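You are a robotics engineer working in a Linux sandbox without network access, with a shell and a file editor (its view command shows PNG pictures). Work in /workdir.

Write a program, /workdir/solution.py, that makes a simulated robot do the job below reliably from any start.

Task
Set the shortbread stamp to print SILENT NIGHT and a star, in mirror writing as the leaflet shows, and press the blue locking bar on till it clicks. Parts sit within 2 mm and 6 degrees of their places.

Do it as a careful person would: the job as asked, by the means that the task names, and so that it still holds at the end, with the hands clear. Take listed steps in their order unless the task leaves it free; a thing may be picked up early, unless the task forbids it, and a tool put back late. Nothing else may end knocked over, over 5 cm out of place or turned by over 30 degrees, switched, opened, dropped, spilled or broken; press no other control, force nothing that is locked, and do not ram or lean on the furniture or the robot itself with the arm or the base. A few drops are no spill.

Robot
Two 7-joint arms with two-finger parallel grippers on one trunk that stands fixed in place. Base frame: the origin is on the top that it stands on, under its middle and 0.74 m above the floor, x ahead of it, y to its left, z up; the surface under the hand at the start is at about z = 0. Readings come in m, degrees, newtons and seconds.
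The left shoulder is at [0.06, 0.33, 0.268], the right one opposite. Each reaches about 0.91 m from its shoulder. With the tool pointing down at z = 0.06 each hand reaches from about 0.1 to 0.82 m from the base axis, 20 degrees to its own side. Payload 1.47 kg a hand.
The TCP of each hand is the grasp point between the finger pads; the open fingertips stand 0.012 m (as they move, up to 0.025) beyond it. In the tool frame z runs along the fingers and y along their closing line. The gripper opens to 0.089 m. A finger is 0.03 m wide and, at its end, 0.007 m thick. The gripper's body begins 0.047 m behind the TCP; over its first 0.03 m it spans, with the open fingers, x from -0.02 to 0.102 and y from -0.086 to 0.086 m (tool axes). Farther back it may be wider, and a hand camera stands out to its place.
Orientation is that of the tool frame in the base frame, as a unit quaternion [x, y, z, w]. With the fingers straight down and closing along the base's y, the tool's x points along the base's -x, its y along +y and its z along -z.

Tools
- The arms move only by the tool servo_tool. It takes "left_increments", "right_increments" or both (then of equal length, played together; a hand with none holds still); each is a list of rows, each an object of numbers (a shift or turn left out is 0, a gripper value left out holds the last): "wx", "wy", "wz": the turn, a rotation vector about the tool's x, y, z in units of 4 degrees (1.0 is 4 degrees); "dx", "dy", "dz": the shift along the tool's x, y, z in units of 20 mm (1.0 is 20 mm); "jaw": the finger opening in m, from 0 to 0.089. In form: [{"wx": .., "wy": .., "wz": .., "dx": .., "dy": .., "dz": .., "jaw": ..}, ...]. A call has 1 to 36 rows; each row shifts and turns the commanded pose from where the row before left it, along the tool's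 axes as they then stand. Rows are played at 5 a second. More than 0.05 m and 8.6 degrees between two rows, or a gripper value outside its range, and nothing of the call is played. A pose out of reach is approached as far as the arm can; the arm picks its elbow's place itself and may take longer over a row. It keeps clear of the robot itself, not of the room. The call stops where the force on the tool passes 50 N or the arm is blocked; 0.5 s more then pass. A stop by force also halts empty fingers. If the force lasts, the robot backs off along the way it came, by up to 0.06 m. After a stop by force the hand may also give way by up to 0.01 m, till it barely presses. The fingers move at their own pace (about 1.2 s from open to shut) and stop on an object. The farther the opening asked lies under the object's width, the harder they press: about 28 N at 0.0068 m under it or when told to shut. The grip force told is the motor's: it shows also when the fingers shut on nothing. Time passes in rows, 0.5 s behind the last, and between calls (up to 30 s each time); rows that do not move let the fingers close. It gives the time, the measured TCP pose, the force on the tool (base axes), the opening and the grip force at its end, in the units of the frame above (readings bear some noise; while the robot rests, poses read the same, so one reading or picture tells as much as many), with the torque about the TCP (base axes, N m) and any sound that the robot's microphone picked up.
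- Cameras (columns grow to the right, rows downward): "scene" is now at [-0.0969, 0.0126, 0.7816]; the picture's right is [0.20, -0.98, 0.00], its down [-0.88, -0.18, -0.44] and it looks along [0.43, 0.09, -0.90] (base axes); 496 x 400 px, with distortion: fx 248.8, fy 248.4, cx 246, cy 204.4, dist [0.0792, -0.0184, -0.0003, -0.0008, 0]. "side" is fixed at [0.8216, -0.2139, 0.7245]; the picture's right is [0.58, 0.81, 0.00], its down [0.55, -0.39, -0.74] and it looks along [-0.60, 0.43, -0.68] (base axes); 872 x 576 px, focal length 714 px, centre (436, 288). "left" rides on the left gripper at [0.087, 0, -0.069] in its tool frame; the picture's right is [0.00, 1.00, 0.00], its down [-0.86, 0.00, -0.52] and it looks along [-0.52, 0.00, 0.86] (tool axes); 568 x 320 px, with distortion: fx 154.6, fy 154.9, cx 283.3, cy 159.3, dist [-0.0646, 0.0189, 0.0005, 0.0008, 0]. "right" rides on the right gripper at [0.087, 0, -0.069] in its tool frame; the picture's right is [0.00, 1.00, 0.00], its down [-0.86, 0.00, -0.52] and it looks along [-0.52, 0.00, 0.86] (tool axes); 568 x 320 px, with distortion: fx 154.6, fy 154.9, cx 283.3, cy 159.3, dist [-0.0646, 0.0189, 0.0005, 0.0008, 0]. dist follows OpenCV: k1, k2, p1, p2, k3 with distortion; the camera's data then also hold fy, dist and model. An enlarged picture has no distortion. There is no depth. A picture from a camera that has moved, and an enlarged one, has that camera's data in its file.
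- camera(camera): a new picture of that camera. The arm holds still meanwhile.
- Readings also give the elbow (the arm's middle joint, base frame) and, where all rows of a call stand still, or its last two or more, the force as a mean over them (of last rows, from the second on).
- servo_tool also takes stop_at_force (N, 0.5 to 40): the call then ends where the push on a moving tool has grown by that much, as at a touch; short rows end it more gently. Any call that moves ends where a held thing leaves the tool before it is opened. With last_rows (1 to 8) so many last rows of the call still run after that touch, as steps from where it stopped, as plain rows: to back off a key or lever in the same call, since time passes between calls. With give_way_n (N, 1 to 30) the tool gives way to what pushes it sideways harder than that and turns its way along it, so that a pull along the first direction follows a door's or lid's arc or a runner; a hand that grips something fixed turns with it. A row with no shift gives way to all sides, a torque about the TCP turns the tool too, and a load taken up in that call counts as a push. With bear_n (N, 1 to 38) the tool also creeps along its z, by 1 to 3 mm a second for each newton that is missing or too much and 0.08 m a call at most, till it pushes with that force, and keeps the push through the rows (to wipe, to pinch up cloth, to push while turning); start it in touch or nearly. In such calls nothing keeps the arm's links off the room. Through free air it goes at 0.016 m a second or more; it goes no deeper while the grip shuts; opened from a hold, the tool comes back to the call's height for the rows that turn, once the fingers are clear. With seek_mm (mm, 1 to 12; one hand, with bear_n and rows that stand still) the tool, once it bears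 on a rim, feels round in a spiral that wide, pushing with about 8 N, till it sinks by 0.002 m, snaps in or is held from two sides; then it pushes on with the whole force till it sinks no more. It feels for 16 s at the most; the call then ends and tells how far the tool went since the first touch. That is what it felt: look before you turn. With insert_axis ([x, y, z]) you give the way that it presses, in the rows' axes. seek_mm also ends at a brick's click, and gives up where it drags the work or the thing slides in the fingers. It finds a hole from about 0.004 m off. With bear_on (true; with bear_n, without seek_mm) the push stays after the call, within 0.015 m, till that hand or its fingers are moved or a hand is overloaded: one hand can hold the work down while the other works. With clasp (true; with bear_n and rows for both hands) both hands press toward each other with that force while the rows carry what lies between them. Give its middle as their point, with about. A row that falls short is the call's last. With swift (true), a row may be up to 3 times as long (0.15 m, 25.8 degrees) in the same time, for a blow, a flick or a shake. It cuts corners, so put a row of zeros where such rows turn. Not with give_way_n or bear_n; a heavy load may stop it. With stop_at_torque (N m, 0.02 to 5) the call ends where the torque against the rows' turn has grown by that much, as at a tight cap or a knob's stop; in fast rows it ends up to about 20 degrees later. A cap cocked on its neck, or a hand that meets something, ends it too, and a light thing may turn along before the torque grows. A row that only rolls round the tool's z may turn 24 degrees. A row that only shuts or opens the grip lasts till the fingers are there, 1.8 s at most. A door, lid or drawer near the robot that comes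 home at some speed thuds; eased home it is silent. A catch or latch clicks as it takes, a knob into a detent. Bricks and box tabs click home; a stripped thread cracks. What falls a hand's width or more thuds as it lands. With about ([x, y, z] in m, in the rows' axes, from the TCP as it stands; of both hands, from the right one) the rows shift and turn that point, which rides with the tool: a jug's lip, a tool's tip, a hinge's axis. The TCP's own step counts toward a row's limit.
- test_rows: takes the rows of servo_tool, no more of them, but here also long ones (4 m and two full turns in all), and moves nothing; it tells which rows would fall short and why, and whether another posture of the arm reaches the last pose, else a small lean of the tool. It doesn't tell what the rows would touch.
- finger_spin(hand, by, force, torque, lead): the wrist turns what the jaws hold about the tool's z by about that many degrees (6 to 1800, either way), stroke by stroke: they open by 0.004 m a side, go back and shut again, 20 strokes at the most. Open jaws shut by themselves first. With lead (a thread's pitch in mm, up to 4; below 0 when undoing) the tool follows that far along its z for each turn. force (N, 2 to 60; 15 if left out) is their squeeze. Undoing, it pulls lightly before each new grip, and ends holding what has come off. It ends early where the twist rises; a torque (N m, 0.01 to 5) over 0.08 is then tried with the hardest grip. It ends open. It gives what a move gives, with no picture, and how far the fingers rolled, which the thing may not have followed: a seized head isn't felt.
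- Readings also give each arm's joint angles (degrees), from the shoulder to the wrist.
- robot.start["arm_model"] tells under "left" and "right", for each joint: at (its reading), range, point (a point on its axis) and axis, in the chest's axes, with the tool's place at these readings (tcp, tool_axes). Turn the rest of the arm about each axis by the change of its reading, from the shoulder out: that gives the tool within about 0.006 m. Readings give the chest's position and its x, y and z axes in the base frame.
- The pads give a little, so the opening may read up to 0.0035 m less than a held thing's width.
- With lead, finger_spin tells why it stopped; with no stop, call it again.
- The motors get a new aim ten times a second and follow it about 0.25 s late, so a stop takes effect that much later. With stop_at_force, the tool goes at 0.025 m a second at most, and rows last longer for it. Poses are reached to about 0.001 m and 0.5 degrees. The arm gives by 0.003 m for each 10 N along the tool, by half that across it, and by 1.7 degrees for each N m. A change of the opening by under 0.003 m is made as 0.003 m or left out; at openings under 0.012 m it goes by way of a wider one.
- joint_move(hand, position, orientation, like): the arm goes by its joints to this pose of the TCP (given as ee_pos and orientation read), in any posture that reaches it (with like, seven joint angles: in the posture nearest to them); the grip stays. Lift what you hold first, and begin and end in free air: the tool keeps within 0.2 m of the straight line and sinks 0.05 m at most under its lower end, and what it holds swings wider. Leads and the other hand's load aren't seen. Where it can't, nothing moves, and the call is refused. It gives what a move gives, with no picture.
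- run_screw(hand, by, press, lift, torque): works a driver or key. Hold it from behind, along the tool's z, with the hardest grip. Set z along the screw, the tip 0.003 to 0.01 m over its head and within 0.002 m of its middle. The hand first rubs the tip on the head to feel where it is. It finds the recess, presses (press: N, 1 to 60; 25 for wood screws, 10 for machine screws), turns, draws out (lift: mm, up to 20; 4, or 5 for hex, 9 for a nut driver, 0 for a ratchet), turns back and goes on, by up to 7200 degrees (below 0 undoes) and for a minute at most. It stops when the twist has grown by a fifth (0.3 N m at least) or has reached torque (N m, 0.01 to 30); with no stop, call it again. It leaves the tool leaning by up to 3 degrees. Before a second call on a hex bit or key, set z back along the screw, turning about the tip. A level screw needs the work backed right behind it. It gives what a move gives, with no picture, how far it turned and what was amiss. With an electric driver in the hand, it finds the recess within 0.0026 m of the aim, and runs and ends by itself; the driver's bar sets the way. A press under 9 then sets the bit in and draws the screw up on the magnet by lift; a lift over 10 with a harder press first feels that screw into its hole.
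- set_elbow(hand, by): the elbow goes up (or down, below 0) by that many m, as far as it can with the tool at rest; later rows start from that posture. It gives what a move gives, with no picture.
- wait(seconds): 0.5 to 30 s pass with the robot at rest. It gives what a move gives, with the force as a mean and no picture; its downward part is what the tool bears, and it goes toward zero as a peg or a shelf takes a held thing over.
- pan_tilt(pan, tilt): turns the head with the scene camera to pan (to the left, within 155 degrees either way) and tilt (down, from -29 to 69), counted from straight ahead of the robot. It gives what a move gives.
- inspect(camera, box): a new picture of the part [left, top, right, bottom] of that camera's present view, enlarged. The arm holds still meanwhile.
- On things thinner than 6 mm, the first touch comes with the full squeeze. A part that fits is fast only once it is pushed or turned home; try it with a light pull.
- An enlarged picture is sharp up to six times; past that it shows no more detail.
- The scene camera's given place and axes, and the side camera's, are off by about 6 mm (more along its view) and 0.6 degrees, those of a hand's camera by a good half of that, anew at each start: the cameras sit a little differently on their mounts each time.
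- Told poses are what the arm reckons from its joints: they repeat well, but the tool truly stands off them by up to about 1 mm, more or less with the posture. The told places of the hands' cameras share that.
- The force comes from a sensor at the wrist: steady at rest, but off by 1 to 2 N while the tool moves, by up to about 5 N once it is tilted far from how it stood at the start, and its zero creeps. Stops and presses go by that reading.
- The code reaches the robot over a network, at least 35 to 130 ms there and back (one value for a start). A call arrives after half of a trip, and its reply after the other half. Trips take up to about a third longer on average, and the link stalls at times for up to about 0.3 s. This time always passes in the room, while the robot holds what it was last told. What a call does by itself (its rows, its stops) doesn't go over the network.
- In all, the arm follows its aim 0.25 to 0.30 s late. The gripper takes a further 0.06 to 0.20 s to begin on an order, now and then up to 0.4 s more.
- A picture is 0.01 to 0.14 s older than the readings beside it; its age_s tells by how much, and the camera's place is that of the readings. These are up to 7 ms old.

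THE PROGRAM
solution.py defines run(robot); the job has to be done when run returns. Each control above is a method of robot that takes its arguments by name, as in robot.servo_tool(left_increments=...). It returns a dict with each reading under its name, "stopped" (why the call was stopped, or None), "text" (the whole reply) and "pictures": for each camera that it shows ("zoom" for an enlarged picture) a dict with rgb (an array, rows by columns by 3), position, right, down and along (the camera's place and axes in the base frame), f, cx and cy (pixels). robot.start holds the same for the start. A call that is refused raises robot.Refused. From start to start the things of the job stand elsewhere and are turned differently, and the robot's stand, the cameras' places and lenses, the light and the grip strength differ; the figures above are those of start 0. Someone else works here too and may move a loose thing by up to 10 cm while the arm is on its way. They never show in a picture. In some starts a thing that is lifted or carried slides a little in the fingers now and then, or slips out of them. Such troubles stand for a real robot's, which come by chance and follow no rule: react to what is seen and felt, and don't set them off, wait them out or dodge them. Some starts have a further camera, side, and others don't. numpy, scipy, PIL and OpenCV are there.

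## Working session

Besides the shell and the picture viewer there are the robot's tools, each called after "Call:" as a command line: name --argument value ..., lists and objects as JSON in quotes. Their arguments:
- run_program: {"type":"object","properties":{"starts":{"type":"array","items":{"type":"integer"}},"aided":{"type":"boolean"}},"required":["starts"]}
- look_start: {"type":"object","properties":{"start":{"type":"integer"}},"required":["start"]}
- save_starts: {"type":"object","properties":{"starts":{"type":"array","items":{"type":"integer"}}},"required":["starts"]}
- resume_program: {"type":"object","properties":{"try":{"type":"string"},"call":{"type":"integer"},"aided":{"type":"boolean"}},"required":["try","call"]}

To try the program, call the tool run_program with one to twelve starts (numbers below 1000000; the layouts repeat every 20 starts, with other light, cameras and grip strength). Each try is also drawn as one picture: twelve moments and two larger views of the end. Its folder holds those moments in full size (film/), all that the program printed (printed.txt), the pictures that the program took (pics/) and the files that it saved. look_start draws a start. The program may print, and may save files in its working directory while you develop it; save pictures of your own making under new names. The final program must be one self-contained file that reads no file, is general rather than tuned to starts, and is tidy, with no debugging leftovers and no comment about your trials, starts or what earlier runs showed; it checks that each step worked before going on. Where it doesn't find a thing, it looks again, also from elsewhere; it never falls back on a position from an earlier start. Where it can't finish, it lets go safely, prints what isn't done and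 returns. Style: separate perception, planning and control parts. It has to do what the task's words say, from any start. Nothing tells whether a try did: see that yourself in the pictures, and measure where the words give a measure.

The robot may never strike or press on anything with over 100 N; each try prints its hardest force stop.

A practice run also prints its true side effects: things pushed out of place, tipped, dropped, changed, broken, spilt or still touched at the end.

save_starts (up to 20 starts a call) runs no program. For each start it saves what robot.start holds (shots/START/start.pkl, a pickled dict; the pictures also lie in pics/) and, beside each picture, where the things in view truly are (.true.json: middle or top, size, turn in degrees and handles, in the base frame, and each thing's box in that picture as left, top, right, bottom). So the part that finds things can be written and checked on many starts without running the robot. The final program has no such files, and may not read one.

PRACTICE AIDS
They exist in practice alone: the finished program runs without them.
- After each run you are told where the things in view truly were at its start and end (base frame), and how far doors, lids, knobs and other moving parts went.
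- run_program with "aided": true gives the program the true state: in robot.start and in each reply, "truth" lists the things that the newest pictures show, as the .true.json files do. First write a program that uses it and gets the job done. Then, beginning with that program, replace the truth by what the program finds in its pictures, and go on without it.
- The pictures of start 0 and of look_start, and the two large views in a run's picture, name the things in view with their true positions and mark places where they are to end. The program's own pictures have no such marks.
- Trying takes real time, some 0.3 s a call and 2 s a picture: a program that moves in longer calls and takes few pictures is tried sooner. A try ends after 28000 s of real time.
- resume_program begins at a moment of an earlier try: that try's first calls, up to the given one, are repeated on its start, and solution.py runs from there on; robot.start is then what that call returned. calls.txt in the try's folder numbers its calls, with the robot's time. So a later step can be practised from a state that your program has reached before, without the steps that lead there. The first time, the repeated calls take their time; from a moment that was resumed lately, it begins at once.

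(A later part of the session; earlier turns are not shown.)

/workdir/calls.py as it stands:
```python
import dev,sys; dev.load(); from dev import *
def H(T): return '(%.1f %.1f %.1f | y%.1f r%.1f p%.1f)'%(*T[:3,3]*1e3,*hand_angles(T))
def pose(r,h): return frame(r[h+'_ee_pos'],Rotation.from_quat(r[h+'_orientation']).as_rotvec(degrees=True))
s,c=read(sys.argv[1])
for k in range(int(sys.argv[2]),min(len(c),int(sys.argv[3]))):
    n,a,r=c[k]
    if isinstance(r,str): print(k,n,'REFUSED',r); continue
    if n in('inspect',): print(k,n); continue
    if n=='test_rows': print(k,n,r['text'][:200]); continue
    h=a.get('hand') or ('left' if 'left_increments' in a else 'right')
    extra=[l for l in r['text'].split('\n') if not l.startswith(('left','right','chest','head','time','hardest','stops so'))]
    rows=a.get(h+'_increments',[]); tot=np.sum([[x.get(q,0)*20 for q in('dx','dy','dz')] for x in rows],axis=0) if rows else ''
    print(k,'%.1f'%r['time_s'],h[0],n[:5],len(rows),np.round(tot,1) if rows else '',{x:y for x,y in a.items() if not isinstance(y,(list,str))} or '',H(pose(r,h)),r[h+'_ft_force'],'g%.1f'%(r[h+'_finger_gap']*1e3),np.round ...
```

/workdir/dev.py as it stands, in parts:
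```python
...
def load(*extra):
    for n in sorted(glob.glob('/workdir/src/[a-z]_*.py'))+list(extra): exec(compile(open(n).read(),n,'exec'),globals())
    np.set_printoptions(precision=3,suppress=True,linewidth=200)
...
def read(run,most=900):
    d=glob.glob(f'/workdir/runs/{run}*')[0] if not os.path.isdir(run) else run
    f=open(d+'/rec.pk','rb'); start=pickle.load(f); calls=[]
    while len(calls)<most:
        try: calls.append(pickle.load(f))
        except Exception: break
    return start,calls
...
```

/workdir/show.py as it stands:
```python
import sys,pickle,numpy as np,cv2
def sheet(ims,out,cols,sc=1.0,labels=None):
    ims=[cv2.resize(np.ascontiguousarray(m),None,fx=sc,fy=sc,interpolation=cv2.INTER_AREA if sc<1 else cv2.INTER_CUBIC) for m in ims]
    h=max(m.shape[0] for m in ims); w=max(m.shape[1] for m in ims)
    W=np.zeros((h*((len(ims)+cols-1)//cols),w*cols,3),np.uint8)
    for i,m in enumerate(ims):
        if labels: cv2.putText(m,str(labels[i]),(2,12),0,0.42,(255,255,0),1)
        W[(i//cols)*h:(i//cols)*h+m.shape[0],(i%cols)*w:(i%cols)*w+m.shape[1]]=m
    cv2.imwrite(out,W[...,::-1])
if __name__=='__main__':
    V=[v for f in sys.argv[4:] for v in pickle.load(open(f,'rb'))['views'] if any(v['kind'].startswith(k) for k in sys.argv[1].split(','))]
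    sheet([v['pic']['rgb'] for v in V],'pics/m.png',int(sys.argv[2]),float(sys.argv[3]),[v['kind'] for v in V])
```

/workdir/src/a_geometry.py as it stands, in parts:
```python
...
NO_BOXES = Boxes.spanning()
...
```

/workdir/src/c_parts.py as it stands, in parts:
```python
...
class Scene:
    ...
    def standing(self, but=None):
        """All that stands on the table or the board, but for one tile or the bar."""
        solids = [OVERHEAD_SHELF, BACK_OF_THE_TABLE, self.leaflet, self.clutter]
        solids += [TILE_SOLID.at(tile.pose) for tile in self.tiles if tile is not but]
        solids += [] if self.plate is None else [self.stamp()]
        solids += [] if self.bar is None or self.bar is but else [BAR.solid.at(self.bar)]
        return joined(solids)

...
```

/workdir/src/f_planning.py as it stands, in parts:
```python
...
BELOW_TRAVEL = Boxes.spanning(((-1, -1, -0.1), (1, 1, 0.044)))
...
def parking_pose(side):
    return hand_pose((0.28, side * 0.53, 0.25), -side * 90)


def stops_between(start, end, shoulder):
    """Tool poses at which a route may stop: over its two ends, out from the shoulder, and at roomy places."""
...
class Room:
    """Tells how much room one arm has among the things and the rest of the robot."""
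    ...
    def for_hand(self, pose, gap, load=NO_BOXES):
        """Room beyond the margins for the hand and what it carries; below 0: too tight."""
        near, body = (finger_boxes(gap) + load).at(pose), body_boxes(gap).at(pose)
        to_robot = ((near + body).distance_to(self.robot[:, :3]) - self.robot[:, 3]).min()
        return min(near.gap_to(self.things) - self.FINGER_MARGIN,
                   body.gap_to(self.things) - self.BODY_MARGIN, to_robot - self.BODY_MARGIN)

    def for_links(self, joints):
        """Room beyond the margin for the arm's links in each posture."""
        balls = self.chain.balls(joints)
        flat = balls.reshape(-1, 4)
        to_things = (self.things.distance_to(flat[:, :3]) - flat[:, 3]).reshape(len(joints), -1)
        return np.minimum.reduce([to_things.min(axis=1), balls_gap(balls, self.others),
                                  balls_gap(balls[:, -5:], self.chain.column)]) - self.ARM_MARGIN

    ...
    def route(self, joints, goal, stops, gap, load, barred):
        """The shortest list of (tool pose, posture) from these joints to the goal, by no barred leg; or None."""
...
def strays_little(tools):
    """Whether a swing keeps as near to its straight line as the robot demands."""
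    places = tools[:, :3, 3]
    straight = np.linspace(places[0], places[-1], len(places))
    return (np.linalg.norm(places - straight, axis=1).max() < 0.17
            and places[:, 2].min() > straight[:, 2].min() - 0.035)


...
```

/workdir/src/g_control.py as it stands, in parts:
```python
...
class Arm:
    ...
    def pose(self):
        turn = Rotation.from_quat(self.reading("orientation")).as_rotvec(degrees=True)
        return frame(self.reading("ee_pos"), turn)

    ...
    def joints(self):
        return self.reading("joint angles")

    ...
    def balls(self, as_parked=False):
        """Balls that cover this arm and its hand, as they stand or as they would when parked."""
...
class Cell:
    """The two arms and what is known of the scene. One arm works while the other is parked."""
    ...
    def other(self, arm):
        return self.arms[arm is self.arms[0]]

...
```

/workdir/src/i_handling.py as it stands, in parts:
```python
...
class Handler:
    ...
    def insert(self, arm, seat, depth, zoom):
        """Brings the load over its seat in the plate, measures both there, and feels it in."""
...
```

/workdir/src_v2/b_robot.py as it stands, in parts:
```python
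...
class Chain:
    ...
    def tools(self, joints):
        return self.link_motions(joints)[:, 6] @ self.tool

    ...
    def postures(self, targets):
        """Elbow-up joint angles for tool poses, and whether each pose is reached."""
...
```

Call:
run_program --starts '[33,4,25,6,7,29]'

```text
start 33: the program ran to its end; ended at 511 s after 352 calls; force stops 0; side effects: none; picture: runs/018_start33/film.png
truly, at the start (base frame, m): stamp plate middle [0.263, 0.142, 0.024], turned -91.0 degrees; letter s tile middle [0.302, -0.182, 0.021], turned 120.0 degrees; letter i tile middle [0.246, 0.331, 0.021], turned -70.0 degrees; letter l tile middle [0.2, 0.361, 0.021], turned 29.0 degrees; letter e tile middle [0.395, 0.33, 0.021], turned -10.0 degrees; letter n tile middle [0.19, -0.135, 0.021], turned 87.0 degrees; letter t tile middle [0.289, 0.264, 0.021], turned -3.0 degrees; letter n tile middle [0.407, -0.183, 0.021], turned 92.0 degrees; letter i tile middle [0.378, 0.371, 0.021], turned 180.0 degrees; letter g tile middle [0.424, -0.036, 0.021], turned 121.0 degrees; letter h tile middle [0.298, 0.439, 0.021], turned -64.0 degrees; letter t tile middle [0.343, 0.451, 0.021], turned 170.0 degrees; star tile middle [0.138, -0.012, 0.01], turned -147.0 degrees; locking bar middle [0.419, 0.124, 0.025], turned 99.0 degrees; letter j tile middle [0.33, -0.013, 0.021], turned -177.0 degrees; shortbread stamp leaflet middle [0.576, 0.195, 0.133], turned -92.0 degrees
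truly, at the end (base frame, m): stamp plate middle [0.263, 0.142, 0.024], turned -91.0 degrees; letter s tile middle [0.298, 0.071, 0.031], turned 89.0 degrees; letter i tile middle [0.227, 0.1, 0.031], turned -91.0 degrees; letter l tile middle [0.299, 0.127, 0.031], turned -91.0 degrees; letter e tile middle [0.3, 0.155, 0.031], turned -91.0 degrees; letter n tile middle [0.225, 0.072, 0.031], turned 89.0 degrees; letter t tile middle [0.301, 0.211, 0.031], turned -92.0 degrees; letter n tile middle [0.3, 0.183, 0.031], turned 89.0 degrees; letter i tile middle [0.298, 0.099, 0.031], turned 89.0 degrees; letter g tile middle [0.227, 0.128, 0.031], turned -91.0 degrees; letter h tile middle [0.228, 0.157, 0.031], turned -91.0 degrees; letter t tile middle [0.228, 0.184, 0.031], turned -91.0 degrees; star tile middle [0.228, 0.212, 0.031], turned -91.0 degrees; locking bar middle [0.263, 0.142, 0.033], turned 89.0 degrees
The stamp is set and its bar has clicked home.
wall 718 cpu 57

start 4: the program ran to its end; ended at 649 s after 433 calls; force stops 0; side effects: none; picture: runs/018_start4/film.png
truly, at the start (base frame, m): stamp plate middle [0.223, 0.073, 0.024], turned -173.0 degrees; letter s tile middle [0.349, -0.247, 0.021], turned 171.0 degrees; letter i tile middle [0.282, 0.354, 0.021], turned 13.0 degrees; letter l tile middle [0.219, 0.177, 0.021], turned 11.0 degrees; letter e tile middle [0.391, 0.173, 0.021], turned 62.0 degrees; letter n tile middle [0.296, -0.277, 0.021], turned -113.0 degrees; letter t tile middle [0.384, 0.119, 0.021], turned -176.0 degrees; letter n tile middle [0.37, -0.199, 0.021], turned 86.0 degrees; letter i tile middle [0.387, 0.279, 0.021], turned -137.0 degrees; letter g tile middle [0.315,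 -0.046, 0.021], turned 141.0 degrees; letter h tile middle [0.241, 0.416, 0.015], turned -13.0 degrees; letter t tile middle [0.277, 0.294, 0.021], turned -28.0 degrees; star tile middle [0.13, -0.135, 0.01], turned -17.0 degrees; locking bar middle [0.407, -0.057, 0.021], turned 103.0 degrees; letter j tile middle [0.334, -0.09, 0.021], turned -175.0 degrees; shortbread stamp leaflet middle [0.579, 0.043, 0.133], turned -90.0 degrees
truly, at the end (base frame, m): stamp plate middle [0.223, 0.073, 0.024], turned -173.0 degrees; letter s tile middle [0.158, 0.028, 0.031], turned -173.0 degrees; letter i tile middle [0.177, 0.103, 0.031], turned 8.0 degrees; letter l tile middle [0.214, 0.035, 0.031], turned -173.0 degrees; letter e tile middle [0.242, 0.039, 0.031], turned -173.0 degrees; letter n tile middle [0.269, 0.042, 0.031], turned 7.0 degrees; letter t tile middle [0.297, 0.046, 0.031], turned -173.0 degrees; letter n tile middle [0.149, 0.1, 0.031], turned -173.0 degrees; letter i tile middle [0.186, 0.032, 0.031], turned -173.0 degrees; letter g tile middle [0.205, 0.107, 0.031], turned -173.0 degrees; letter h tile middle [0.232, 0.11, 0.031], turned 8.0 degrees; letter t tile middle [0.261, 0.114, 0.031], turned -173.0 degrees; star tile middle [0.288, 0.117, 0.031], turned -173.0 degrees; locking bar middle [0.223, 0.073, 0.033], turned 7.0 degrees; letter y tile middle [0.272, -0.206, 0.021], turned -10.0 degrees
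Trouble: tile E is not seen to sit in its pocket.
Trouble: tile L is not seen to sit in its pocket.
Trouble: tile N is not seen to sit in its pocket.
The stamp is set and its bar has clicked home.
wall 908 cpu 108

start 25: the program ran to its end; ended at 6 s after 2 calls; force stops 0; side effects: none; picture: runs/018_start25/film.png
truly, at the start (base frame, m): stamp plate middle [0.266, 0.006, 0.024], turned -90.0 degrees; letter s tile middle [0.343, -0.285, 0.021], turned 105.0 degrees; letter i tile middle [0.34, 0.271, 0.021], turned -26.0 degrees; letter l tile middle [0.15, 0.183, 0.015], turned 65.0 degrees; letter e tile middle [0.411, 0.17, 0.021], turned -47.0 degrees; letter n tile middle [0.337, -0.227, 0.021], turned 54.0 degrees; letter t tile middle [0.417, 0.107, 0.021], turned 50.0 degrees; letter n tile middle [0.372, -0.339, 0.021], turned 87.0 degrees; letter i tile middle [0.276, 0.31, 0.021], turned 111.0 degrees; letter g tile middle [0.348, -0.176, 0.021], turned -67.0 degrees; letter h tile middle [0.156, 0.223, 0.017], turned 45.0 degrees; letter t tile middle [0.384, 0.247, 0.021], turned -161.0 degrees; star tile middle [0.198, -0.298, 0.021], turned 37.0 degrees; locking bar middle [0.413, -0.063, 0.023], turned -81.0 degrees; shortbread stamp leaflet middle [0.579, -0.024, 0.133], turned -91.0 degrees; green work board middle [0.306, 0.006, 0.009], turned -90.0 degrees
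truly, at the end (base frame, m): stamp plate middle [0.266, 0.006, 0.024], turned -90.0 degrees; letter s tile middle [0.343, -0.285, 0.021], turned 105.0 degrees; letter i tile middle [0.34, 0.271, 0.021], turned -26.0 degrees; letter l tile middle [0.15, 0.183, 0.015], turned 65.0 degrees; letter e tile middle [0.411, 0.17, 0.021], turned -47.0 degrees; letter n tile middle [0.337, -0.227, 0.021], turned 54.0 degrees; letter t tile middle [0.417, 0.107, 0.021], turned 50.0 degrees; letter n tile middle [0.372, -0.339, 0.021], turned 87.0 degrees; letter i tile middle [0.276, 0.31, 0.021], turned 111.0 degrees; letter g tile middle [0.348, -0.176, 0.021], turned -67.0 degrees; letter h tile middle [0.156, 0.223, 0.017], turned 45.0 degrees; letter t tile middle [0.384, 0.247, 0.021], turned -161.0 degrees; star tile middle [0.198, -0.298, 0.021], turned 37.0 degrees; locking bar middle [0.413, -0.063, 0.023], turned -81.0 degrees; shortbread stamp leaflet middle [0.579, -0.024, 0.133], turned -91.0 degrees; letter y tile middle [0.273, -0.25, 0.021], turned -10.0 degrees
Trouble: the stamp plate was not found.
Trouble: the stamp plate was not found.
Trouble: the stamp plate was not found.
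Trouble: the stamp plate was not found.
Trouble: the stamp plate was not found.
Trouble: the stamp plate was not found.
Trouble: the stamp plate was not found.
Not done: the bar is not locked. Tiles that are not set: T N E L I S * T H G I N.
wall 10 cpu 5

start 6: the program ran to its end; ended at 696 s after 460 calls; force stops 0; side effects: none; picture: runs/018_start6/film.png
truly, at the start (base frame, m): stamp plate middle [0.248, -0.044, 0.024], turned -92.0 degrees; letter s tile middle [0.309, -0.344, 0.021], turned 112.0 degrees; letter i tile middle [0.236, 0.269, 0.021], turned 85.0 degrees; letter l tile middle [0.145, 0.215, 0.015], turned -2.0 degrees; letter e tile middle [0.387, 0.167, 0.021], turned 1.0 degrees; letter n tile middle [0.312, -0.426, 0.01], turned -123.0 degrees; letter t tile middle [0.33, 0.119, 0.021], turned 88.0 degrees; letter n tile middle [0.188, -0.371, 0.021], turned -138.0 degrees; letter i tile middle [0.234, 0.139, 0.021], turned 37.0 degrees; letter g tile middle [0.293, -0.254, 0.021], turned -60.0 degrees; letter h tile middle [0.32, 0.221, 0.021], turned -26.0 degrees; letter t tile middle [0.159, 0.12, 0.021], turned 75.0 degrees; star tile middle [0.194, -0.324, 0.021], turned -17.0 degrees; locking bar middle [0.383, -0.049, 0.025], turned -92.0 degrees; letter j tile middle [0.313, -0.186, 0.021], turned -177.0 degrees; letter y tile middle [0.247, -0.3, 0.021], turned -12.0 degrees
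truly, at the end (base frame, m): stamp plate middle [0.249, -0.043, 0.024], turned -92.0 degrees; letter s tile middle [0.283, -0.114, 0.031], turned -92.0 degrees; letter i tile middle [0.212, -0.083, 0.031], turned 88.0 degrees; letter l tile middle [0.285, -0.058, 0.031], turned -92.0 degrees; letter e tile middle [0.286, -0.03, 0.031], turned -92.0 degrees; letter n tile middle [0.211, -0.111, 0.031], turned 88.0 degrees; letter t tile middle [0.214, 0.0, 0.031], turned -92.0 degrees; letter n tile middle [0.286, -0.002, 0.031], turned -92.0 degrees; letter i tile middle [0.284, -0.086, 0.031], turned 88.0 degrees; letter g tile middle [0.212, -0.056, 0.031], turned -92.0 degrees; letter h tile middle [0.213, -0.027, 0.031], turned -92.0 degrees; letter t tile middle [0.287, 0.026, 0.031], turned -92.0 degrees; star tile middle [0.215, 0.028, 0.031], turned 88.0 degrees; locking bar middle [0.249, -0.043, 0.033], turned -92.0 degrees; letter y tile middle [0.247, -0.3, 0.021], turned -12.0 degrees; letter j tile middle [0.313, -0.186, 0.021], turned -177.0 degrees
Trouble: tile T is not seen to sit in its pocket.
Trouble: a tile is not where it was.
Trouble: a tile is not where it was.
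Trouble: a tile is not where it was.
The stamp is set and its bar has clicked home.
wall 980 cpu 116

start 7: the program ran to its end; ended at 780 s after 555 calls; force stops 0; side effects: none; picture: runs/018_start7/film.png
truly, at the start (base frame, m): stamp plate middle [0.249, -0.052, 0.024], turned -90.0 degrees; letter s tile middle [0.43, -0.304, 0.021], turned 46.0 degrees; letter i tile middle [0.385, 0.202, 0.021], turned 12.0 degrees; letter l tile middle [0.169, 0.203, 0.021], turned 44.0 degrees; letter e tile middle [0.438, 0.049, 0.021], turned 64.0 degrees; letter n tile middle [0.177, -0.245, 0.021], turned 35.0 degrees; letter t tile middle [0.363, 0.016, 0.021], turned -113.0 degrees; letter n tile middle [0.272, -0.359, 0.021], turned -84.0 degrees; letter i tile middle [0.234, 0.143, 0.021], turned 48.0 degrees; letter g tile middle [0.284, -0.252, 0.021], turned 142.0 degrees; letter h tile middle [0.138, 0.129, 0.011], turned -80.0 degrees; letter t tile middle [0.242, 0.087, 0.021], turned 114.0 degrees; star tile middle [0.135, -0.156, 0.011], turned 63.0 degrees; locking bar middle [0.409, -0.116, 0.023], turned -81.0 degrees; letter j tile middle [0.335, -0.194, 0.021], turned -175.0 degrees; letter y tile middle [0.273, -0.31, 0.021], turned -10.0 degrees
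truly, at the end (base frame, m): stamp plate middle [0.25, -0.055, 0.024], turned -90.0 degrees; letter s tile middle [0.287, -0.125, 0.031], turned 90.0 degrees; letter i tile middle [0.286, -0.097, 0.031], turned -90.0 degrees; letter l tile middle [0.286, -0.069, 0.031], turned -90.0 degrees; letter e tile middle [0.286, -0.041, 0.031], turned -90.0 degrees; letter n tile middle [0.286, -0.013, 0.031], turned 90.0 degrees; letter t tile middle [0.286, 0.015, 0.031], turned -90.0 degrees; letter n tile middle [0.214, -0.126, 0.031], turned -90.0 degrees; letter i tile middle [0.214, -0.097, 0.031], turned 90.0 degrees; letter g tile middle [0.214, -0.069, 0.031], turned -89.0 degrees; letter h tile middle [0.214, -0.042, 0.031], turned -90.0 degrees; letter t tile middle [0.214, -0.013, 0.031], turned -90.0 degrees; star tile middle [0.214, 0.015, 0.031], turned 90.0 degrees; locking bar middle [0.25, -0.055, 0.033], turned -90.0 degrees; letter y tile middle [0.273, -0.311, 0.021], turned -10.0 degrees; letter o tile middle [0.273, -0.195, 0.021], turned -172.0 degrees
Trouble: the right arm found no way to its work.
Trouble: the right arm found no way to its work.
Trouble: tile T is not seen to sit in its pocket.
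Trouble: a tile is not where it was.
Trouble: the bar is not where it was.
The stamp is set and its bar has clicked home.
wall 1090 cpu 113

start 29: the program ran to its end; ended at 544 s after 383 calls; force stops 0; side effects: none; picture: runs/018_start29/film.png
truly, at the start (base frame, m): stamp plate middle [0.222, -0.072, 0.024], turned -159.0 degrees; letter s tile middle [0.279, -0.39, 0.021], turned 134.0 degrees; letter i tile middle [0.255, 0.088, 0.021], turned 49.0 degrees; letter l tile middle [0.149, 0.188, 0.015], turned 83.0 degrees; letter e tile middle [0.395, 0.113, 0.021], turned 88.0 degrees; letter n tile middle [0.197, -0.336, 0.021], turned 168.0 degrees; letter t tile middle [0.365, 0.06, 0.021], turned -21.0 degrees; letter n tile middle [0.443, -0.271, 0.021], turned -51.0 degrees; letter i tile middle [0.139, 0.135, 0.011], turned -104.0 degrees; letter g tile middle [0.294, -0.253, 0.021], turned -18.0 degrees; letter h tile middle [0.278, 0.241, 0.021], turned -126.0 degrees; letter t tile middle [0.332, 0.237, 0.021], turned 94.0 degrees; star tile middle [0.194, -0.428, 0.011], turned 170.0 degrees; locking bar middle [0.4, -0.05, 0.025], turned -90.0 degrees; shortbread stamp leaflet middle [0.57, -0.05, 0.133], turned -90.0 degrees; sweet bun middle [0.857, 0.009, 0.286]
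truly, at the end (base frame, m): stamp plate middle [0.222, -0.072, 0.024], turned -159.0 degrees; letter s tile middle [0.168, -0.131, 0.031], turned -160.0 degrees; letter i tile middle [0.195, -0.12, 0.031], turned 21.0 degrees; letter l tile middle [0.222, -0.111, 0.031], turned -159.0 degrees; letter e tile middle [0.247, -0.101, 0.031], turned -160.0 degrees; letter n tile middle [0.143, -0.063, 0.031], turned -160.0 degrees; letter t tile middle [0.249, -0.024, 0.031], turned -159.0 degrees; letter n tile middle [0.273, -0.092, 0.031], turned 20.0 degrees; letter i tile middle [0.169, -0.053, 0.031], turned -159.0 degrees; letter g tile middle [0.196, -0.043, 0.031], turned -159.0 degrees; letter h tile middle [0.222, -0.033, 0.031], turned -159.0 degrees; letter t tile middle [0.3, -0.081, 0.031], turned -159.0 degrees; star tile middle [0.274, -0.014, 0.031], turned -159.0 degrees; locking bar middle [0.222, -0.072, 0.033], turned 20.0 degrees; letter y tile middle [0.272, -0.306, 0.021], turned -10.0 degrees; letter o tile middle [0.272, -0.19, 0.021], turned -172.0 degrees
The stamp is set and its bar has clicked home.
wall 772 cpu 55
```

```bash
cd /workdir; python3 calls.py 018_start25 0 5 300; (Q=direct_move python3 trace.py 018_start4 | cut -c1-200 > /tmp/t4.txt &  Q=direct_move python3 trace.py 018_start6 | cut -c1-200 > /tmp/t6.txt; wait; Q=direct_move python3 trace.py 018_start7 | cut -c1-200 > /tmp/t7.txt) ; Q=direct_move python3 trace.py 018_start25 | cut -c1-200 | head -20; python3 - <<'EOF'
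import dev; dev.load(); from dev import *
start,calls=read('018_start25')
for k in start:
    if k.startswith(('left','right')) and ('pos' in k or 'joint' in k or 'elbow' in k or 'orient' in k): print(k,start[k])
EOF
```

```text
0 4.6 l joint 0   (279.5 530.2 249.7 | y-90.0 r0.3 p0.0) [0.1, -0.1, 0.0] g88.8 [-42, -36, 0, 145, 0, 70, 48] 
1 6.4 l servo 1 [0. 0. 0.]  (280.0 530.1 249.8 | y-90.0 r0.2 p0.0) [0.0, 0.0, -0.2] g28.7 [-42, -36, 0, 145, 0, 71, 48] 
  0    0s _go right FAILED from (522 -316 261 | y0 r0 p-0) j7 -153 to (280 -530 250 | y90 r0 p-0)
  2    6s _go right FAILED from (522 -316 261 | y0 r0 p-0) j7 -153 to (280 -530 250 | y90 r0 p-0)
  2    6s _go right FAILED from (522 -316 261 | y0 r0 p-0) j7 -153
  2    6s _go right FAILED from (522 -316 261 | y0 r0 p-0) j7 -153 to (280 -530 250 | y90 r0 p-0)
  2    6s _go right FAILED from (522 -316 261 | y0 r0 p-0) j7 -153
  2    6s _go right FAILED from (522 -316 261 | y0 r0 p-0) j7 -153 to (280 -530 250 | y90 r0 p-0)
  2    6s >>> Trouble: the stamp plate was not found.
  2    6s _go right FAILED from (522 -316 261 | y0 r0 p-0) j7 -153
  2    6s _go right FAILED from (522 -316 261 | y0 r0 p-0) j7 -153 to (280 -530 250 | y90 r0 p-0)
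  2    6s _go right FAILED from (522 -316 261 | y0 r0 p-0) j7 -153
  2    6s _go right FAILED from (522 -316 261 | y0 r0 p-0) j7 -153 to (280 -530 250 | y90 r0 p-0)
  2    6s >>> Trouble: the stamp plate was not found.
  2    6s _go right FAILED from (522 -316 261 | y0 r0 p-0) j7 -153
  2    6s _go right FAILED from (522 -316 261 | y0 r0 p-0) j7 -153 to (280 -530 250 | y90 r0 p-0)
  2    6s _go right FAILED from (522 -316 261 | y0 r0 p-0) j7 -153
  2    6s _go right FAILED from (522 -316 261 | y0 r0 p-0) j7 -153 to (280 -530 250 | y90 r0 p-0)
  2    6s >>> Trouble: the stamp plate was not found.
  2    6s _go right FAILED from (522 -316 261 | y0 r0 p-0) j7 -153
  2    6s _go right FAILED from (522 -316 261 | y0 r0 p-0) j7 -153 to (280 -530 250 | y90 r0 p-0)
  2    6s _go right FAILED from (522 -316 261 | y0 r0 p-0) j7 -153
left_ee_pos [0.3819, 0.0889, 0.3017]
left_orientation [-0.001, 1.0, 0.001, -0.001]
left_joint angles [39.0, -14.8, -1.9, 120.2, -0.6, 74.8, -142.6]
left_elbow [0.0419, 0.3471, 0.5651]
right_ee_pos [0.5225, -0.3165, 0.2608]
right_orientation [0.0, 1.0, 0.001, 0.0]
right_joint angles [-84.5, 32.2, 101.3, 112.4, -32.4, 77.0, -153.1]
right_elbow [0.125, -0.472, 0.521]
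```

View /workdir/runs/018_start25/film.png

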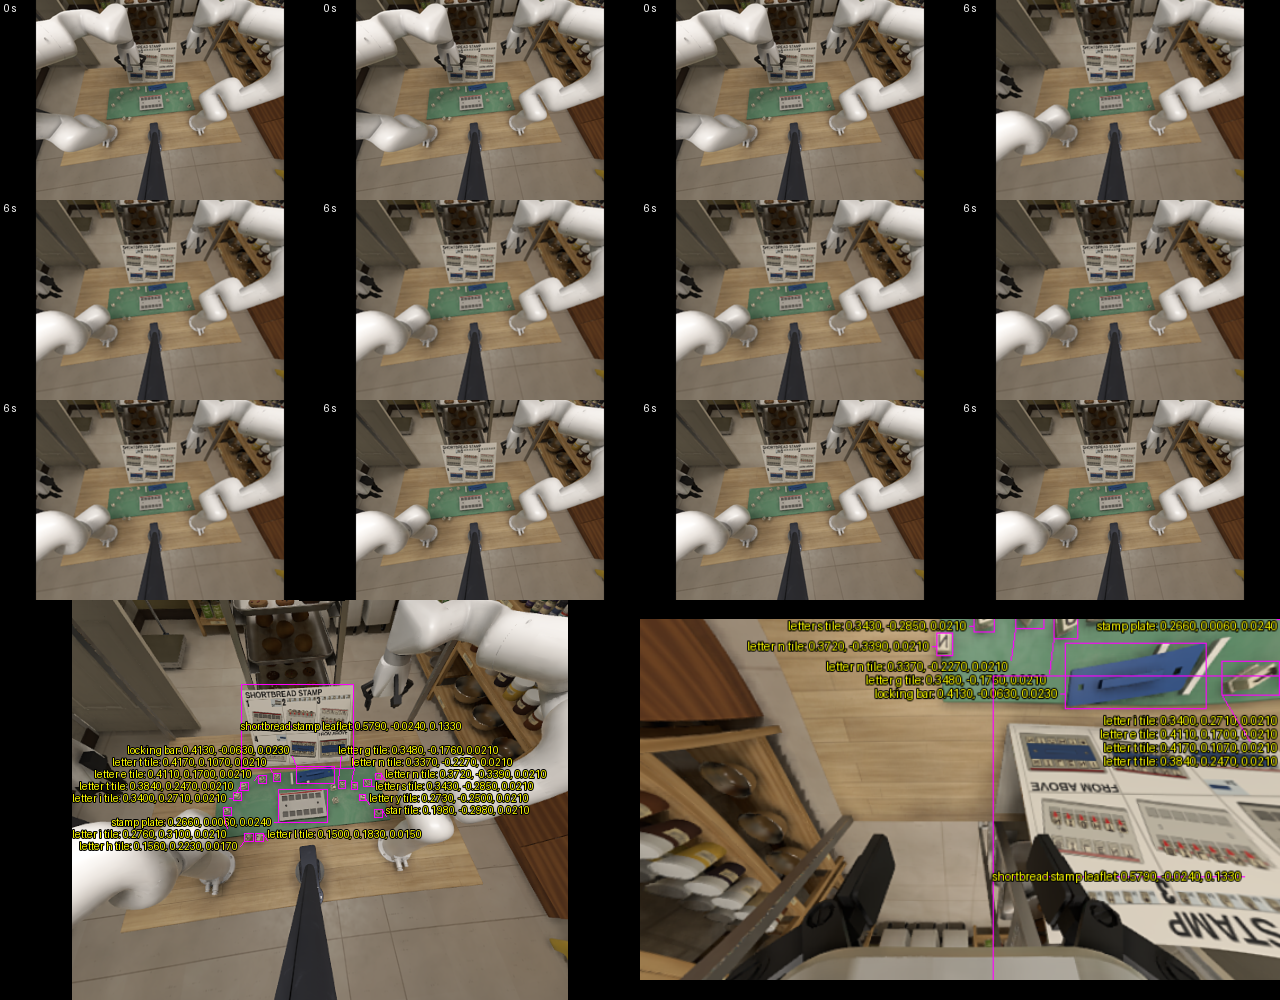

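```bash
cd /workdir && cat > t_park.py <<'EOF'
import dev; dev.load(); from dev import *
def cell_of(s):
    class R: Refused=Exception
    R.start=pickle.load(open(f'shots/{s}/start.pkl','rb'))
    return Cell(R)
if __name__=='__main__':
  for s in range(20):
    c=cell_of(s); out=[]
    for arm in c.arms:
        room=Room(arm.chain,BELOW_TRAVEL+c.scene.standing(),c.other(arm).balls())
        goal=parking_pose(arm.side)
        r=room.route(arm.joints,goal,list(stops_between(arm.aim,goal,arm.chain.shoulder)),arm.gap,NO_BOXES,[])
        out.append('%s %s j3 %4.0f links %5.0f hand %4.0f %s'%(arm.name[0],np.round(arm.pose[:3,3]*1e3),arm.joints[2],room.for_links(arm.joints[None])[0]*1e3,room.for_hand(arm.pose,arm.gap)*1e3,None if r is None else len(r)))
    print(s,' | '.join(out))
EOF
python3 t_park.py; python3 - <<'EOF'
from t_park import *
c=cell_of(5); arm=c.arms[0]; print(arm.joints)
room=Room(arm.chain,BELOW_TRAVEL+c.scene.standing(),c.other(arm).balls(True))
goal=parking_pose(arm.side)
for p in [goal,*stops_between(arm.aim,goal,arm.chain.shoulder)]:
    q,ok=arm.chain.postures([p]); J=np.linspace(arm.joints,q[0],15); T=arm.chain.tools(J)
    print(np.round(p[:3,3],2),ok,np.round(room.for_links(J)*1e3),strays_little(T),np.round([room.for_hand(t,arm.gap)*1e3 for t in T]))
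EOF
```

```text
0 r [389.  41. 356.] j3    4 links    17 hand   44 2 | l [404. 498. 316.] j3   28 links    29 hand   44 1
1 r [ 440. -240.  253.] j3  -59 links    65 hand   44 1 | l [380.  97. 340.] j3   -2 links    32 hand   44 1
2 r [ 394. -241.  286.] j3  -45 links    59 hand   44 1 | l [370. 127. 327.] j3  -23 links    47 hand   44 1
3 r [ 444. -132.  261.] j3  -19 links    63 hand   44 2 | l [390. 248. 340.] j3  -16 links    23 hand   44 1
4 r [ 444. -129.  276.] j3  -18 links    50 hand   44 1 | l [380. 263. 359.] j3  -27 links    24 hand   44 1
5 r [ 353. -168.  355.] j3  -25 links    51 hand   44 1 | l [452. 101. 250.] j3    3 links    68 hand   42 2
6 r [ 385. -256.  301.] j3  -43 links    53 hand   44 1 | l [382.  85. 337.] j3   -9 links    31 hand   44 1
7 r [ 394. -294.  275.] j3  -45 links    69 hand   44 1 | l [379.  99. 333.] j3  -11 links    37 hand   44 1
8 r [388. -54. 330.] j3    4 links    31 hand   44 1 | l [368. 281. 356.] j3  -41 links    38 hand   44 1
9 r [ 465. -465.  326.] j3   42 links    -0 hand   44 1 | l [521.  -3. 303.] j3   21 links     6 hand   13 2
10 r [ 422. -191.  293.] j3  -49 links    40 hand   44 1 | l [367. 137. 314.] j3  -24 links    57 hand   44 1
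11 r [ 440. -142.  256.] j3  -40 links    66 hand   44 1 | l [398. 235. 301.] j3  -17 links    45 hand   44 1
12 r [ 350. -177.  326.] j3  -25 links    65 hand   44 1 | l [400. 231. 338.] j3  -16 links    16 hand   44 1
13 r [463.   5. 346.] j3   10 links   -25 hand   44 2 | l [360. 530. 342.] j3    6 links    50 hand   44 1
14 r [463.   9. 266.] j3   12 links    46 hand   44 2 | l [431. 474. 285.] j3   34 links    45 hand   44 1
15 r [379. -98. 353.] j3  -14 links    28 hand   44 1 | l [405. 224. 312.] j3  -45 links    31 hand   44 1
16 r [ 436. -237.  312.] j3  -57 links    12 hand   44 1 | l [450. 109. 286.] j3    2 links    39 hand   44 1
17 r [ 426. -181.  283.] j3  -50 links    47 hand   44 1 | l [445. 127. 264.] j3  -12 links    60 hand   44 1
18 r [ 415. -336.  309.] j3   43 links    29 hand   44 1 | l [452.  98. 260.] j3    4 links    59 hand   44 1
19 r [ 435. -159.  260.] j3  -52 links    62 hand   44 1 | l [431. 168. 266.] j3  -14 links    64 hand   44 1
[  63.2  -31.2  -24.9  121.7  -12.6   87.2 -137.8]
[ 0.28 -0.53  0.25] [ True] [ 51.  44.  39.  37.  39.  42.  48.  56.  66.  78.  92. 107. 125. 124. 104.] True [44. 44. 44. 44. 44. 44. 44. 44. 44. 44. 44. 44. 44. 44. 44.]
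[0.31 0.06 0.16] [ True] [ 51.  55.  59.  65.  72.  81.  91. 102. 114. 126. 139. 152. 156. 147. 138.] True [44. 44. 44. 44. 44. 44. 44. 44. 44. 44. 44. 44. 44. 44. 44.]
[ 0.31 -0.12  0.16] [ True] [ 51.  58.  66.  74.  84.  94. 105. 117. 129. 142. 155. 156. 156. 146. 138.] True [44. 44. 44. 44. 44. 44. 44. 44. 44. 44. 44. 44. 44. 44. 44.]
[ 0.31 -0.32  0.16] [ True] [ 51.  55.  60.  67.  76.  85.  96. 108. 120. 134. 148. 135. 120. 105.  90.] True [44. 44. 44. 44. 44. 44. 44. 44. 44. 44. 44. 44. 44. 44. 44.]
[ 0.28 -0.53  0.28] [ True] [ 51.  43.  38.  35.  35.  37.  42.  49.  57.  68.  81.  95. 111. 124. 103.] True [44. 44. 44. 44. 44. 44. 44. 44. 44. 44. 44. 44. 44. 44. 44.]
[0.31 0.06 0.28] [ True] [ 51.  54.  56.  59.  63.  66.  70.  75.  80.  86.  92.  99. 107. 113. 120.] True [44. 44. 44. 44. 44. 44. 44. 44. 44. 44. 44. 44. 44. 44. 44.]
[ 0.31 -0.12  0.28] [ True] [ 51.  57.  62.  67.  72.  77.  82.  87.  92.  97. 102. 107. 112. 118. 123.] True [44. 44. 44. 44. 44. 44. 44. 44. 44. 44. 44. 44. 44. 44. 44.]
[ 0.31 -0.32  0.28] [ True] [ 51.  53.  55.  58.  62.  66.  71.  77.  82.  89.  95. 102. 109. 116. 123.] True [44. 44. 44. 44. 44. 44. 44. 44. 44. 44. 44. 44. 44. 44. 44.]
```

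```bash
cd /workdir && cat > /tmp/a.py <<'EOF'
import sys; sys.path.insert(0,'/workdir')
from t_park import *
class R: Refused=Exception
R.start=read('018_start25')[0]
c=Cell(R); arm=c.arms[0]; print(arm.joints, arm.chain.limits.tolist())
room=Room(arm.chain,BELOW_TRAVEL+c.scene.standing(),c.other(arm).balls(True))
goal=parking_pose(arm.side)
for p in [goal,*stops_between(arm.aim,goal,arm.chain.shoulder)]:
    q,ok=arm.chain.postures([p]); J=np.linspace(arm.joints,q[0],12); T=arm.chain.tools(J)
    print(np.round(p[:3,3],2),np.round(q[0]),np.round(room.for_links(J)*1e3),strays_little(T),np.round([room.for_hand(t,arm.gap)*1e3 for t in T]))
EOF
python3 /tmp/a.py; cat /tmp/t4.txt | grep -v -e track_tile -e feel_toward
```

```text
[ -84.5   32.2  101.3  112.4  -32.4   77.  -153.1] [[-175.0, 175.0], [-116.0, 118.0], [-175.0, 175.0], [-3.0, 181.0], [-175.0, 175.0], [-95.0, 178.0], [-175.0, 175.0]]
[ 0.28 -0.53  0.25] [-42. -36.   0. 145.   0.  71.  48.] [ 47.  34.   6.   3.  17.  37.  63.  94. 129. 130. 114. 104.] False [ 10.  -6. -19. -40. -47. -22.   5.  25.  44.  44.  44.  44.]
[0.31 0.06 0.16] [ 57.   3.   0. 125.   0.  52.  57.] [ 47.  41.  12.   0.  11.  32.  43.  45.  58.  80. 107. 138.] False [ 10.  -7. -27. -32. -54. -57. -46. -35. -19.   5.  26.  44.]
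[ 0.31 -0.12  0.16] [ 40. -23.   0. 151.   0.  52.  40.] [ 47.  32.   8.  17.  35.  34.  38.  51.  71.  94. 117. 138.] False [ 10.  -5. -25. -56. -50. -50. -41. -23. -10.  12.  34.  44.]
[ 0.31 -0.32  0.16] [  2. -42.   0. 164.   0.  58.   2.] [ 47.  28.   7.  19.  30.  36.  45.  62.  84. 105. 112.  90.] True [ 10. -12. -34. -49. -54. -53. -38. -14.   2.  18.  38.  44.]
[ 0.52 -0.32  0.28] [   2.   -3.    0.  112.    0.   71. -178.] [ 47.  46.  19.  -0. -11. -14.  -9.   3.  22.  45.  45.  29.] False [ 10.   0. -16. -38. -45. -46. -45. -34. -14.   1.  10.  11.]
[ 0.28 -0.53  0.28] [-42. -36.   0. 140.   0.  76.  48.] [ 47.  36.   9.   5.  16.  37.  63.  96. 115. 111. 113. 103.] False [ 10.  -7. -19. -32. -38. -20.  20.  43.  44.  44.  44.  44.]
[0.31 0.06 0.28] [ 57.  -3.   0. 112.   0.  71.  57.] [ 47.  47.  23.  11.  14.  29.  51.  78. 104. 103. 109. 120.] False [ 10.  -8. -18. -21. -21. -23. -14.   3.  24.  44.  44.  44.]
[ 0.31 -0.12  0.28] [ 40. -30.   0. 136.   0.  74.  40.] [ 47.  39.  16.  16.  30.  50.  74. 101. 113. 119. 119. 123.] False [ 10.   2. -13. -30. -37. -30. -11.  15.  44.  44.  44.  44.]
[ 0.31 -0.32  0.28] [  2. -47.   0. 146.   0.  80.   2.] [ 47.  35.  12.  14.  28.  47.  71. 100. 106. 103. 107. 123.] False [ 10.  -4. -16. -34. -37. -19.   1.  27.  44.  44.  44.  44.]
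 16   33s fit_mount n4 rms 0.18
 33   58s fit_mount n4 rms 0.12
 40   65s find_bar (406 -58 14.3 | h103 t3)
 40   65s find_tiles EGIIJLNNOSTTY doubtful [(132, -134), (421, 13), (239, 407)] clutter 1
 44   78s study_tile [240. 408.  22.] -> H (239 411 6.1 | h-13 t30)
 48   89s study_tile [422.  14.  22.] -> None
 50   94s study_tile [422.  14.  22.] -> None
 55  106s study_tile [ 132. -135.   22.] -> None (140 -138 11.7 | h162 t98)
 64  117s track_held [-0.  -0.1 -0.2  0.1 -0.6 -0.2]
 69  125s feel_in r True [ 0.1 -0.2 -0.3] gap 18.8
 81  137s track_held [ 0.6 -0.  -0.   0.  -0.7 -0.1]
 85  143s feel_in r True [ 0.2 -0.1 -0.2] gap 18.8
 98  158s track_held [ 0.2 -0.4 -0.2  0.   1.  -0. ]
102  164s feel_in l True [-0.2  0.6 -0.2] gap 18.8
114  178s track_held [ 0.6  0.3 -0.3  0.1  0.1  0.1]
119  186s feel_in l True [0.1 0.5 0.9] gap 18.8
122  189s is_seated E NO
122  189s >>> Trouble: tile E is not seen to sit in its pocket.
142  209s find_bar (406 -58 13.5 | h103 t3)
142  209s find_tiles GIJLNOTTY doubtful [(239, 405), (131, -134), (421, 14)] clutter 1
146  223s study_tile [ 132. -135.   22.] -> None (140 -138 11.7 | h162 t98)
150  230s study_tile [421.  14.  22.] -> None
152  238s study_tile [421.  14.  22.] -> None
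157  250s study_tile [239. 406.  22.] -> None (238 411 7.2 | h-18 t30)
166  262s track_held [-0.3  0.4 -0.4  0.1 -0.3 -0.2]
170  267s feel_in l True [ 0.1  0.1 -0.8] gap 19.2
184  287s track_held [ 1.4 -0.  -0.8 -0.  -0.6 -0. ]
188  294s feel_in r True [-0.3 -0.  -0.6] gap 19.2
191  296s is_seated L NO
191  296s >>> Trouble: tile L is not seen to sit in its pocket.
210  314s find_bar (406 -58 13.7 | h103 t3)
210  314s find_tiles GIJNOTY doubtful [(132, -134), (239, 407)] clutter 2
214  326s study_tile [240. 408.  22.] -> H (239 410 6.2 | h-13 t31)
219  335s study_tile [ 133. -135.   22.] -> None (140 -138 11.7 | h162 t98)
228  348s track_held [ 0.5  0.3 -0.9 -0.   0.6 -0. ]
232  356s feel_in r True [ 0.1  0.1 -0.8] gap 18.8
235  359s is_seated N NO
235  359s >>> Trouble: tile N is not seen to sit in its pocket.
255  379s find_bar (406 -57 14.2 | h102 t3)
255  379s find_tiles GIJOTY doubtful [(132, -134), (421, 14), (239, 408)] clutter 1
259  392s study_tile [239. 408.  22.] -> None
261  397s study_tile [239. 408.  22.] -> H (239 410 5.8 | h-13 t29)
265  408s study_tile [422.  14.  22.] -> None
267  417s study_tile [422.  14.  22.] -> None
272  430s study_tile [ 133. -135.   22.] -> None (140 -138 11.7 | h161 t98)
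281  442s track_held [ 0.4 -0.1  0.1  0.  -0.7 -0. ]
285  448s feel_in r True [0.6 0.1 0.3] gap 18.8
288  451s track_plate s0.85 n180 [-0.2  0.3 -0. ]
297  464s track_held [ 0.7 -0.2 -0.3 -0.1  0.2 -0.1]
301  470s feel_in r True [ 0.3  0.4 -0.6] gap 18.8
306  476s turning_move None (140 -138 11.7 | h161 t98) pick (109 -129 31 | y-17 r-0 p-23) w19 down (234 -148 49 | y-30 r0 p55) tile (223 -142 13.7 | h-30 t20)
318  494s swing_to r REFUSED from (108 -130 91 | y-16 r-0 p-23) to (255 -160 160 | y-30 r0 p55)
336  518s track_held [ 0.  -0.1 -0.4  0.  -0.5 -0. ]
341  527s feel_in r True [-0.6 -0.3 -0.3] gap 18.8
344  530s turning_move H (239 410 5.8 | h-13 t29) pick (242 422 36 | y77 r1 p29) w18 down (300 286 42 | y90 r0 p-0) tile (300 290 10.0 | h0 t0)
370  567s track_held [-0.  -0.2  0.2  0.   1.1  0.1]
374  572s feel_in l True [0.  0.1 0.2] gap 18.8
377  575s turning_move I (281 354 10.0 | h12 t0) pick (288 356 42 | y-168 r-0 p0) w19 down (308 320 42 | y180 r0 p-0) tile (300 320 10.0 | h-0 t0)
400  599s track_held [-0.3 -0.7 -0.3 -0.  -0.1 -0.1]
405  607s feel_in l True [ 0.1  0.3 -0.8] gap 18.8
408  610s track_plate s0.84 n115 [-0.1 -0.2  0. ]
414  617s track_bar s0.82 n243 (406 -57 14.2 | h102 t3) [ 0.  -0.5 -0.6  0.5 -0.6  0.2]
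421  624s track_held [-0.4 -0.9 -0.  -0.   0.3  0. ]
425  631s feel_in l True [ 0.2 -0.1  1.3] gap 12.0
433  649s >>> The stamp is set and its bar has clicked home.
```

Call:
save_starts --starts '[20,21,22,23,24,26,27,28,30,31,32,34,35,36,37,38,39,45,49,53]'

```text
shots/20: start.pkl, pics/000_scene.true.json, pics/000_right.true.json, pics/000_left.true.json, pics/000_side.true.json
shots/21: start.pkl, pics/000_scene.true.json, pics/000_right.true.json, pics/000_left.true.json, pics/000_side.true.json
shots/22: start.pkl, pics/000_scene.true.json, pics/000_right.true.json, pics/000_left.true.json, pics/000_side.true.json
shots/23: start.pkl, pics/000_scene.true.json, pics/000_right.true.json, pics/000_left.true.json, pics/000_side.true.json
shots/24: start.pkl, pics/000_scene.true.json, pics/000_right.true.json, pics/000_left.true.json, pics/000_side.true.json
shots/26: start.pkl, pics/000_scene.true.json, pics/000_right.true.json, pics/000_left.true.json, pics/000_side.true.json
shots/27: start.pkl, pics/000_scene.true.json, pics/000_right.true.json, pics/000_left.true.json, pics/000_side.true.json
shots/28: start.pkl, pics/000_scene.true.json, pics/000_right.true.json, pics/000_left.true.json, pics/000_side.true.json
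shots/30: start.pkl, pics/000_scene.true.json, pics/000_right.true.json, pics/000_left.true.json, pics/000_side.true.json
shots/31: start.pkl, pics/000_scene.true.json, pics/000_right.true.json, pics/000_left.true.json, pics/000_side.true.json
shots/32: start.pkl, pics/000_scene.true.json, pics/000_right.true.json, pics/000_left.true.json, pics/000_side.true.json
shots/34: start.pkl, pics/000_scene.true.json, pics/000_right.true.json, pics/000_left.true.json, pics/000_side.true.json
shots/35: start.pkl, pics/000_scene.true.json, pics/000_right.true.json, pics/000_left.true.json, pics/000_side.true.json
shots/36: start.pkl, pics/000_scene.true.json, pics/000_right.true.json, pics/000_left.true.json, pics/000_side.true.json
shots/37: start.pkl, pics/000_scene.true.json, pics/000_right.true.json, pics/000_left.true.json, pics/000_side.true.json
shots/38: start.pkl, pics/000_scene.true.json, pics/000_right.true.json, pics/000_left.true.json, pics/000_side.true.json
shots/39: start.pkl, pics/000_scene.true.json, pics/000_right.true.json, pics/000_left.true.json, pics/000_side.true.json
shots/45: start.pkl, pics/000_scene.true.json, pics/000_right.true.json, pics/000_left.true.json, pics/000_side.true.json
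shots/49: start.pkl, pics/000_scene.true.json, pics/000_right.true.json, pics/000_left.true.json, pics/000_side.true.json
shots/53: start.pkl, pics/000_scene.true.json, pics/000_right.true.json, pics/000_left.true.json, pics/000_side.true.json
```

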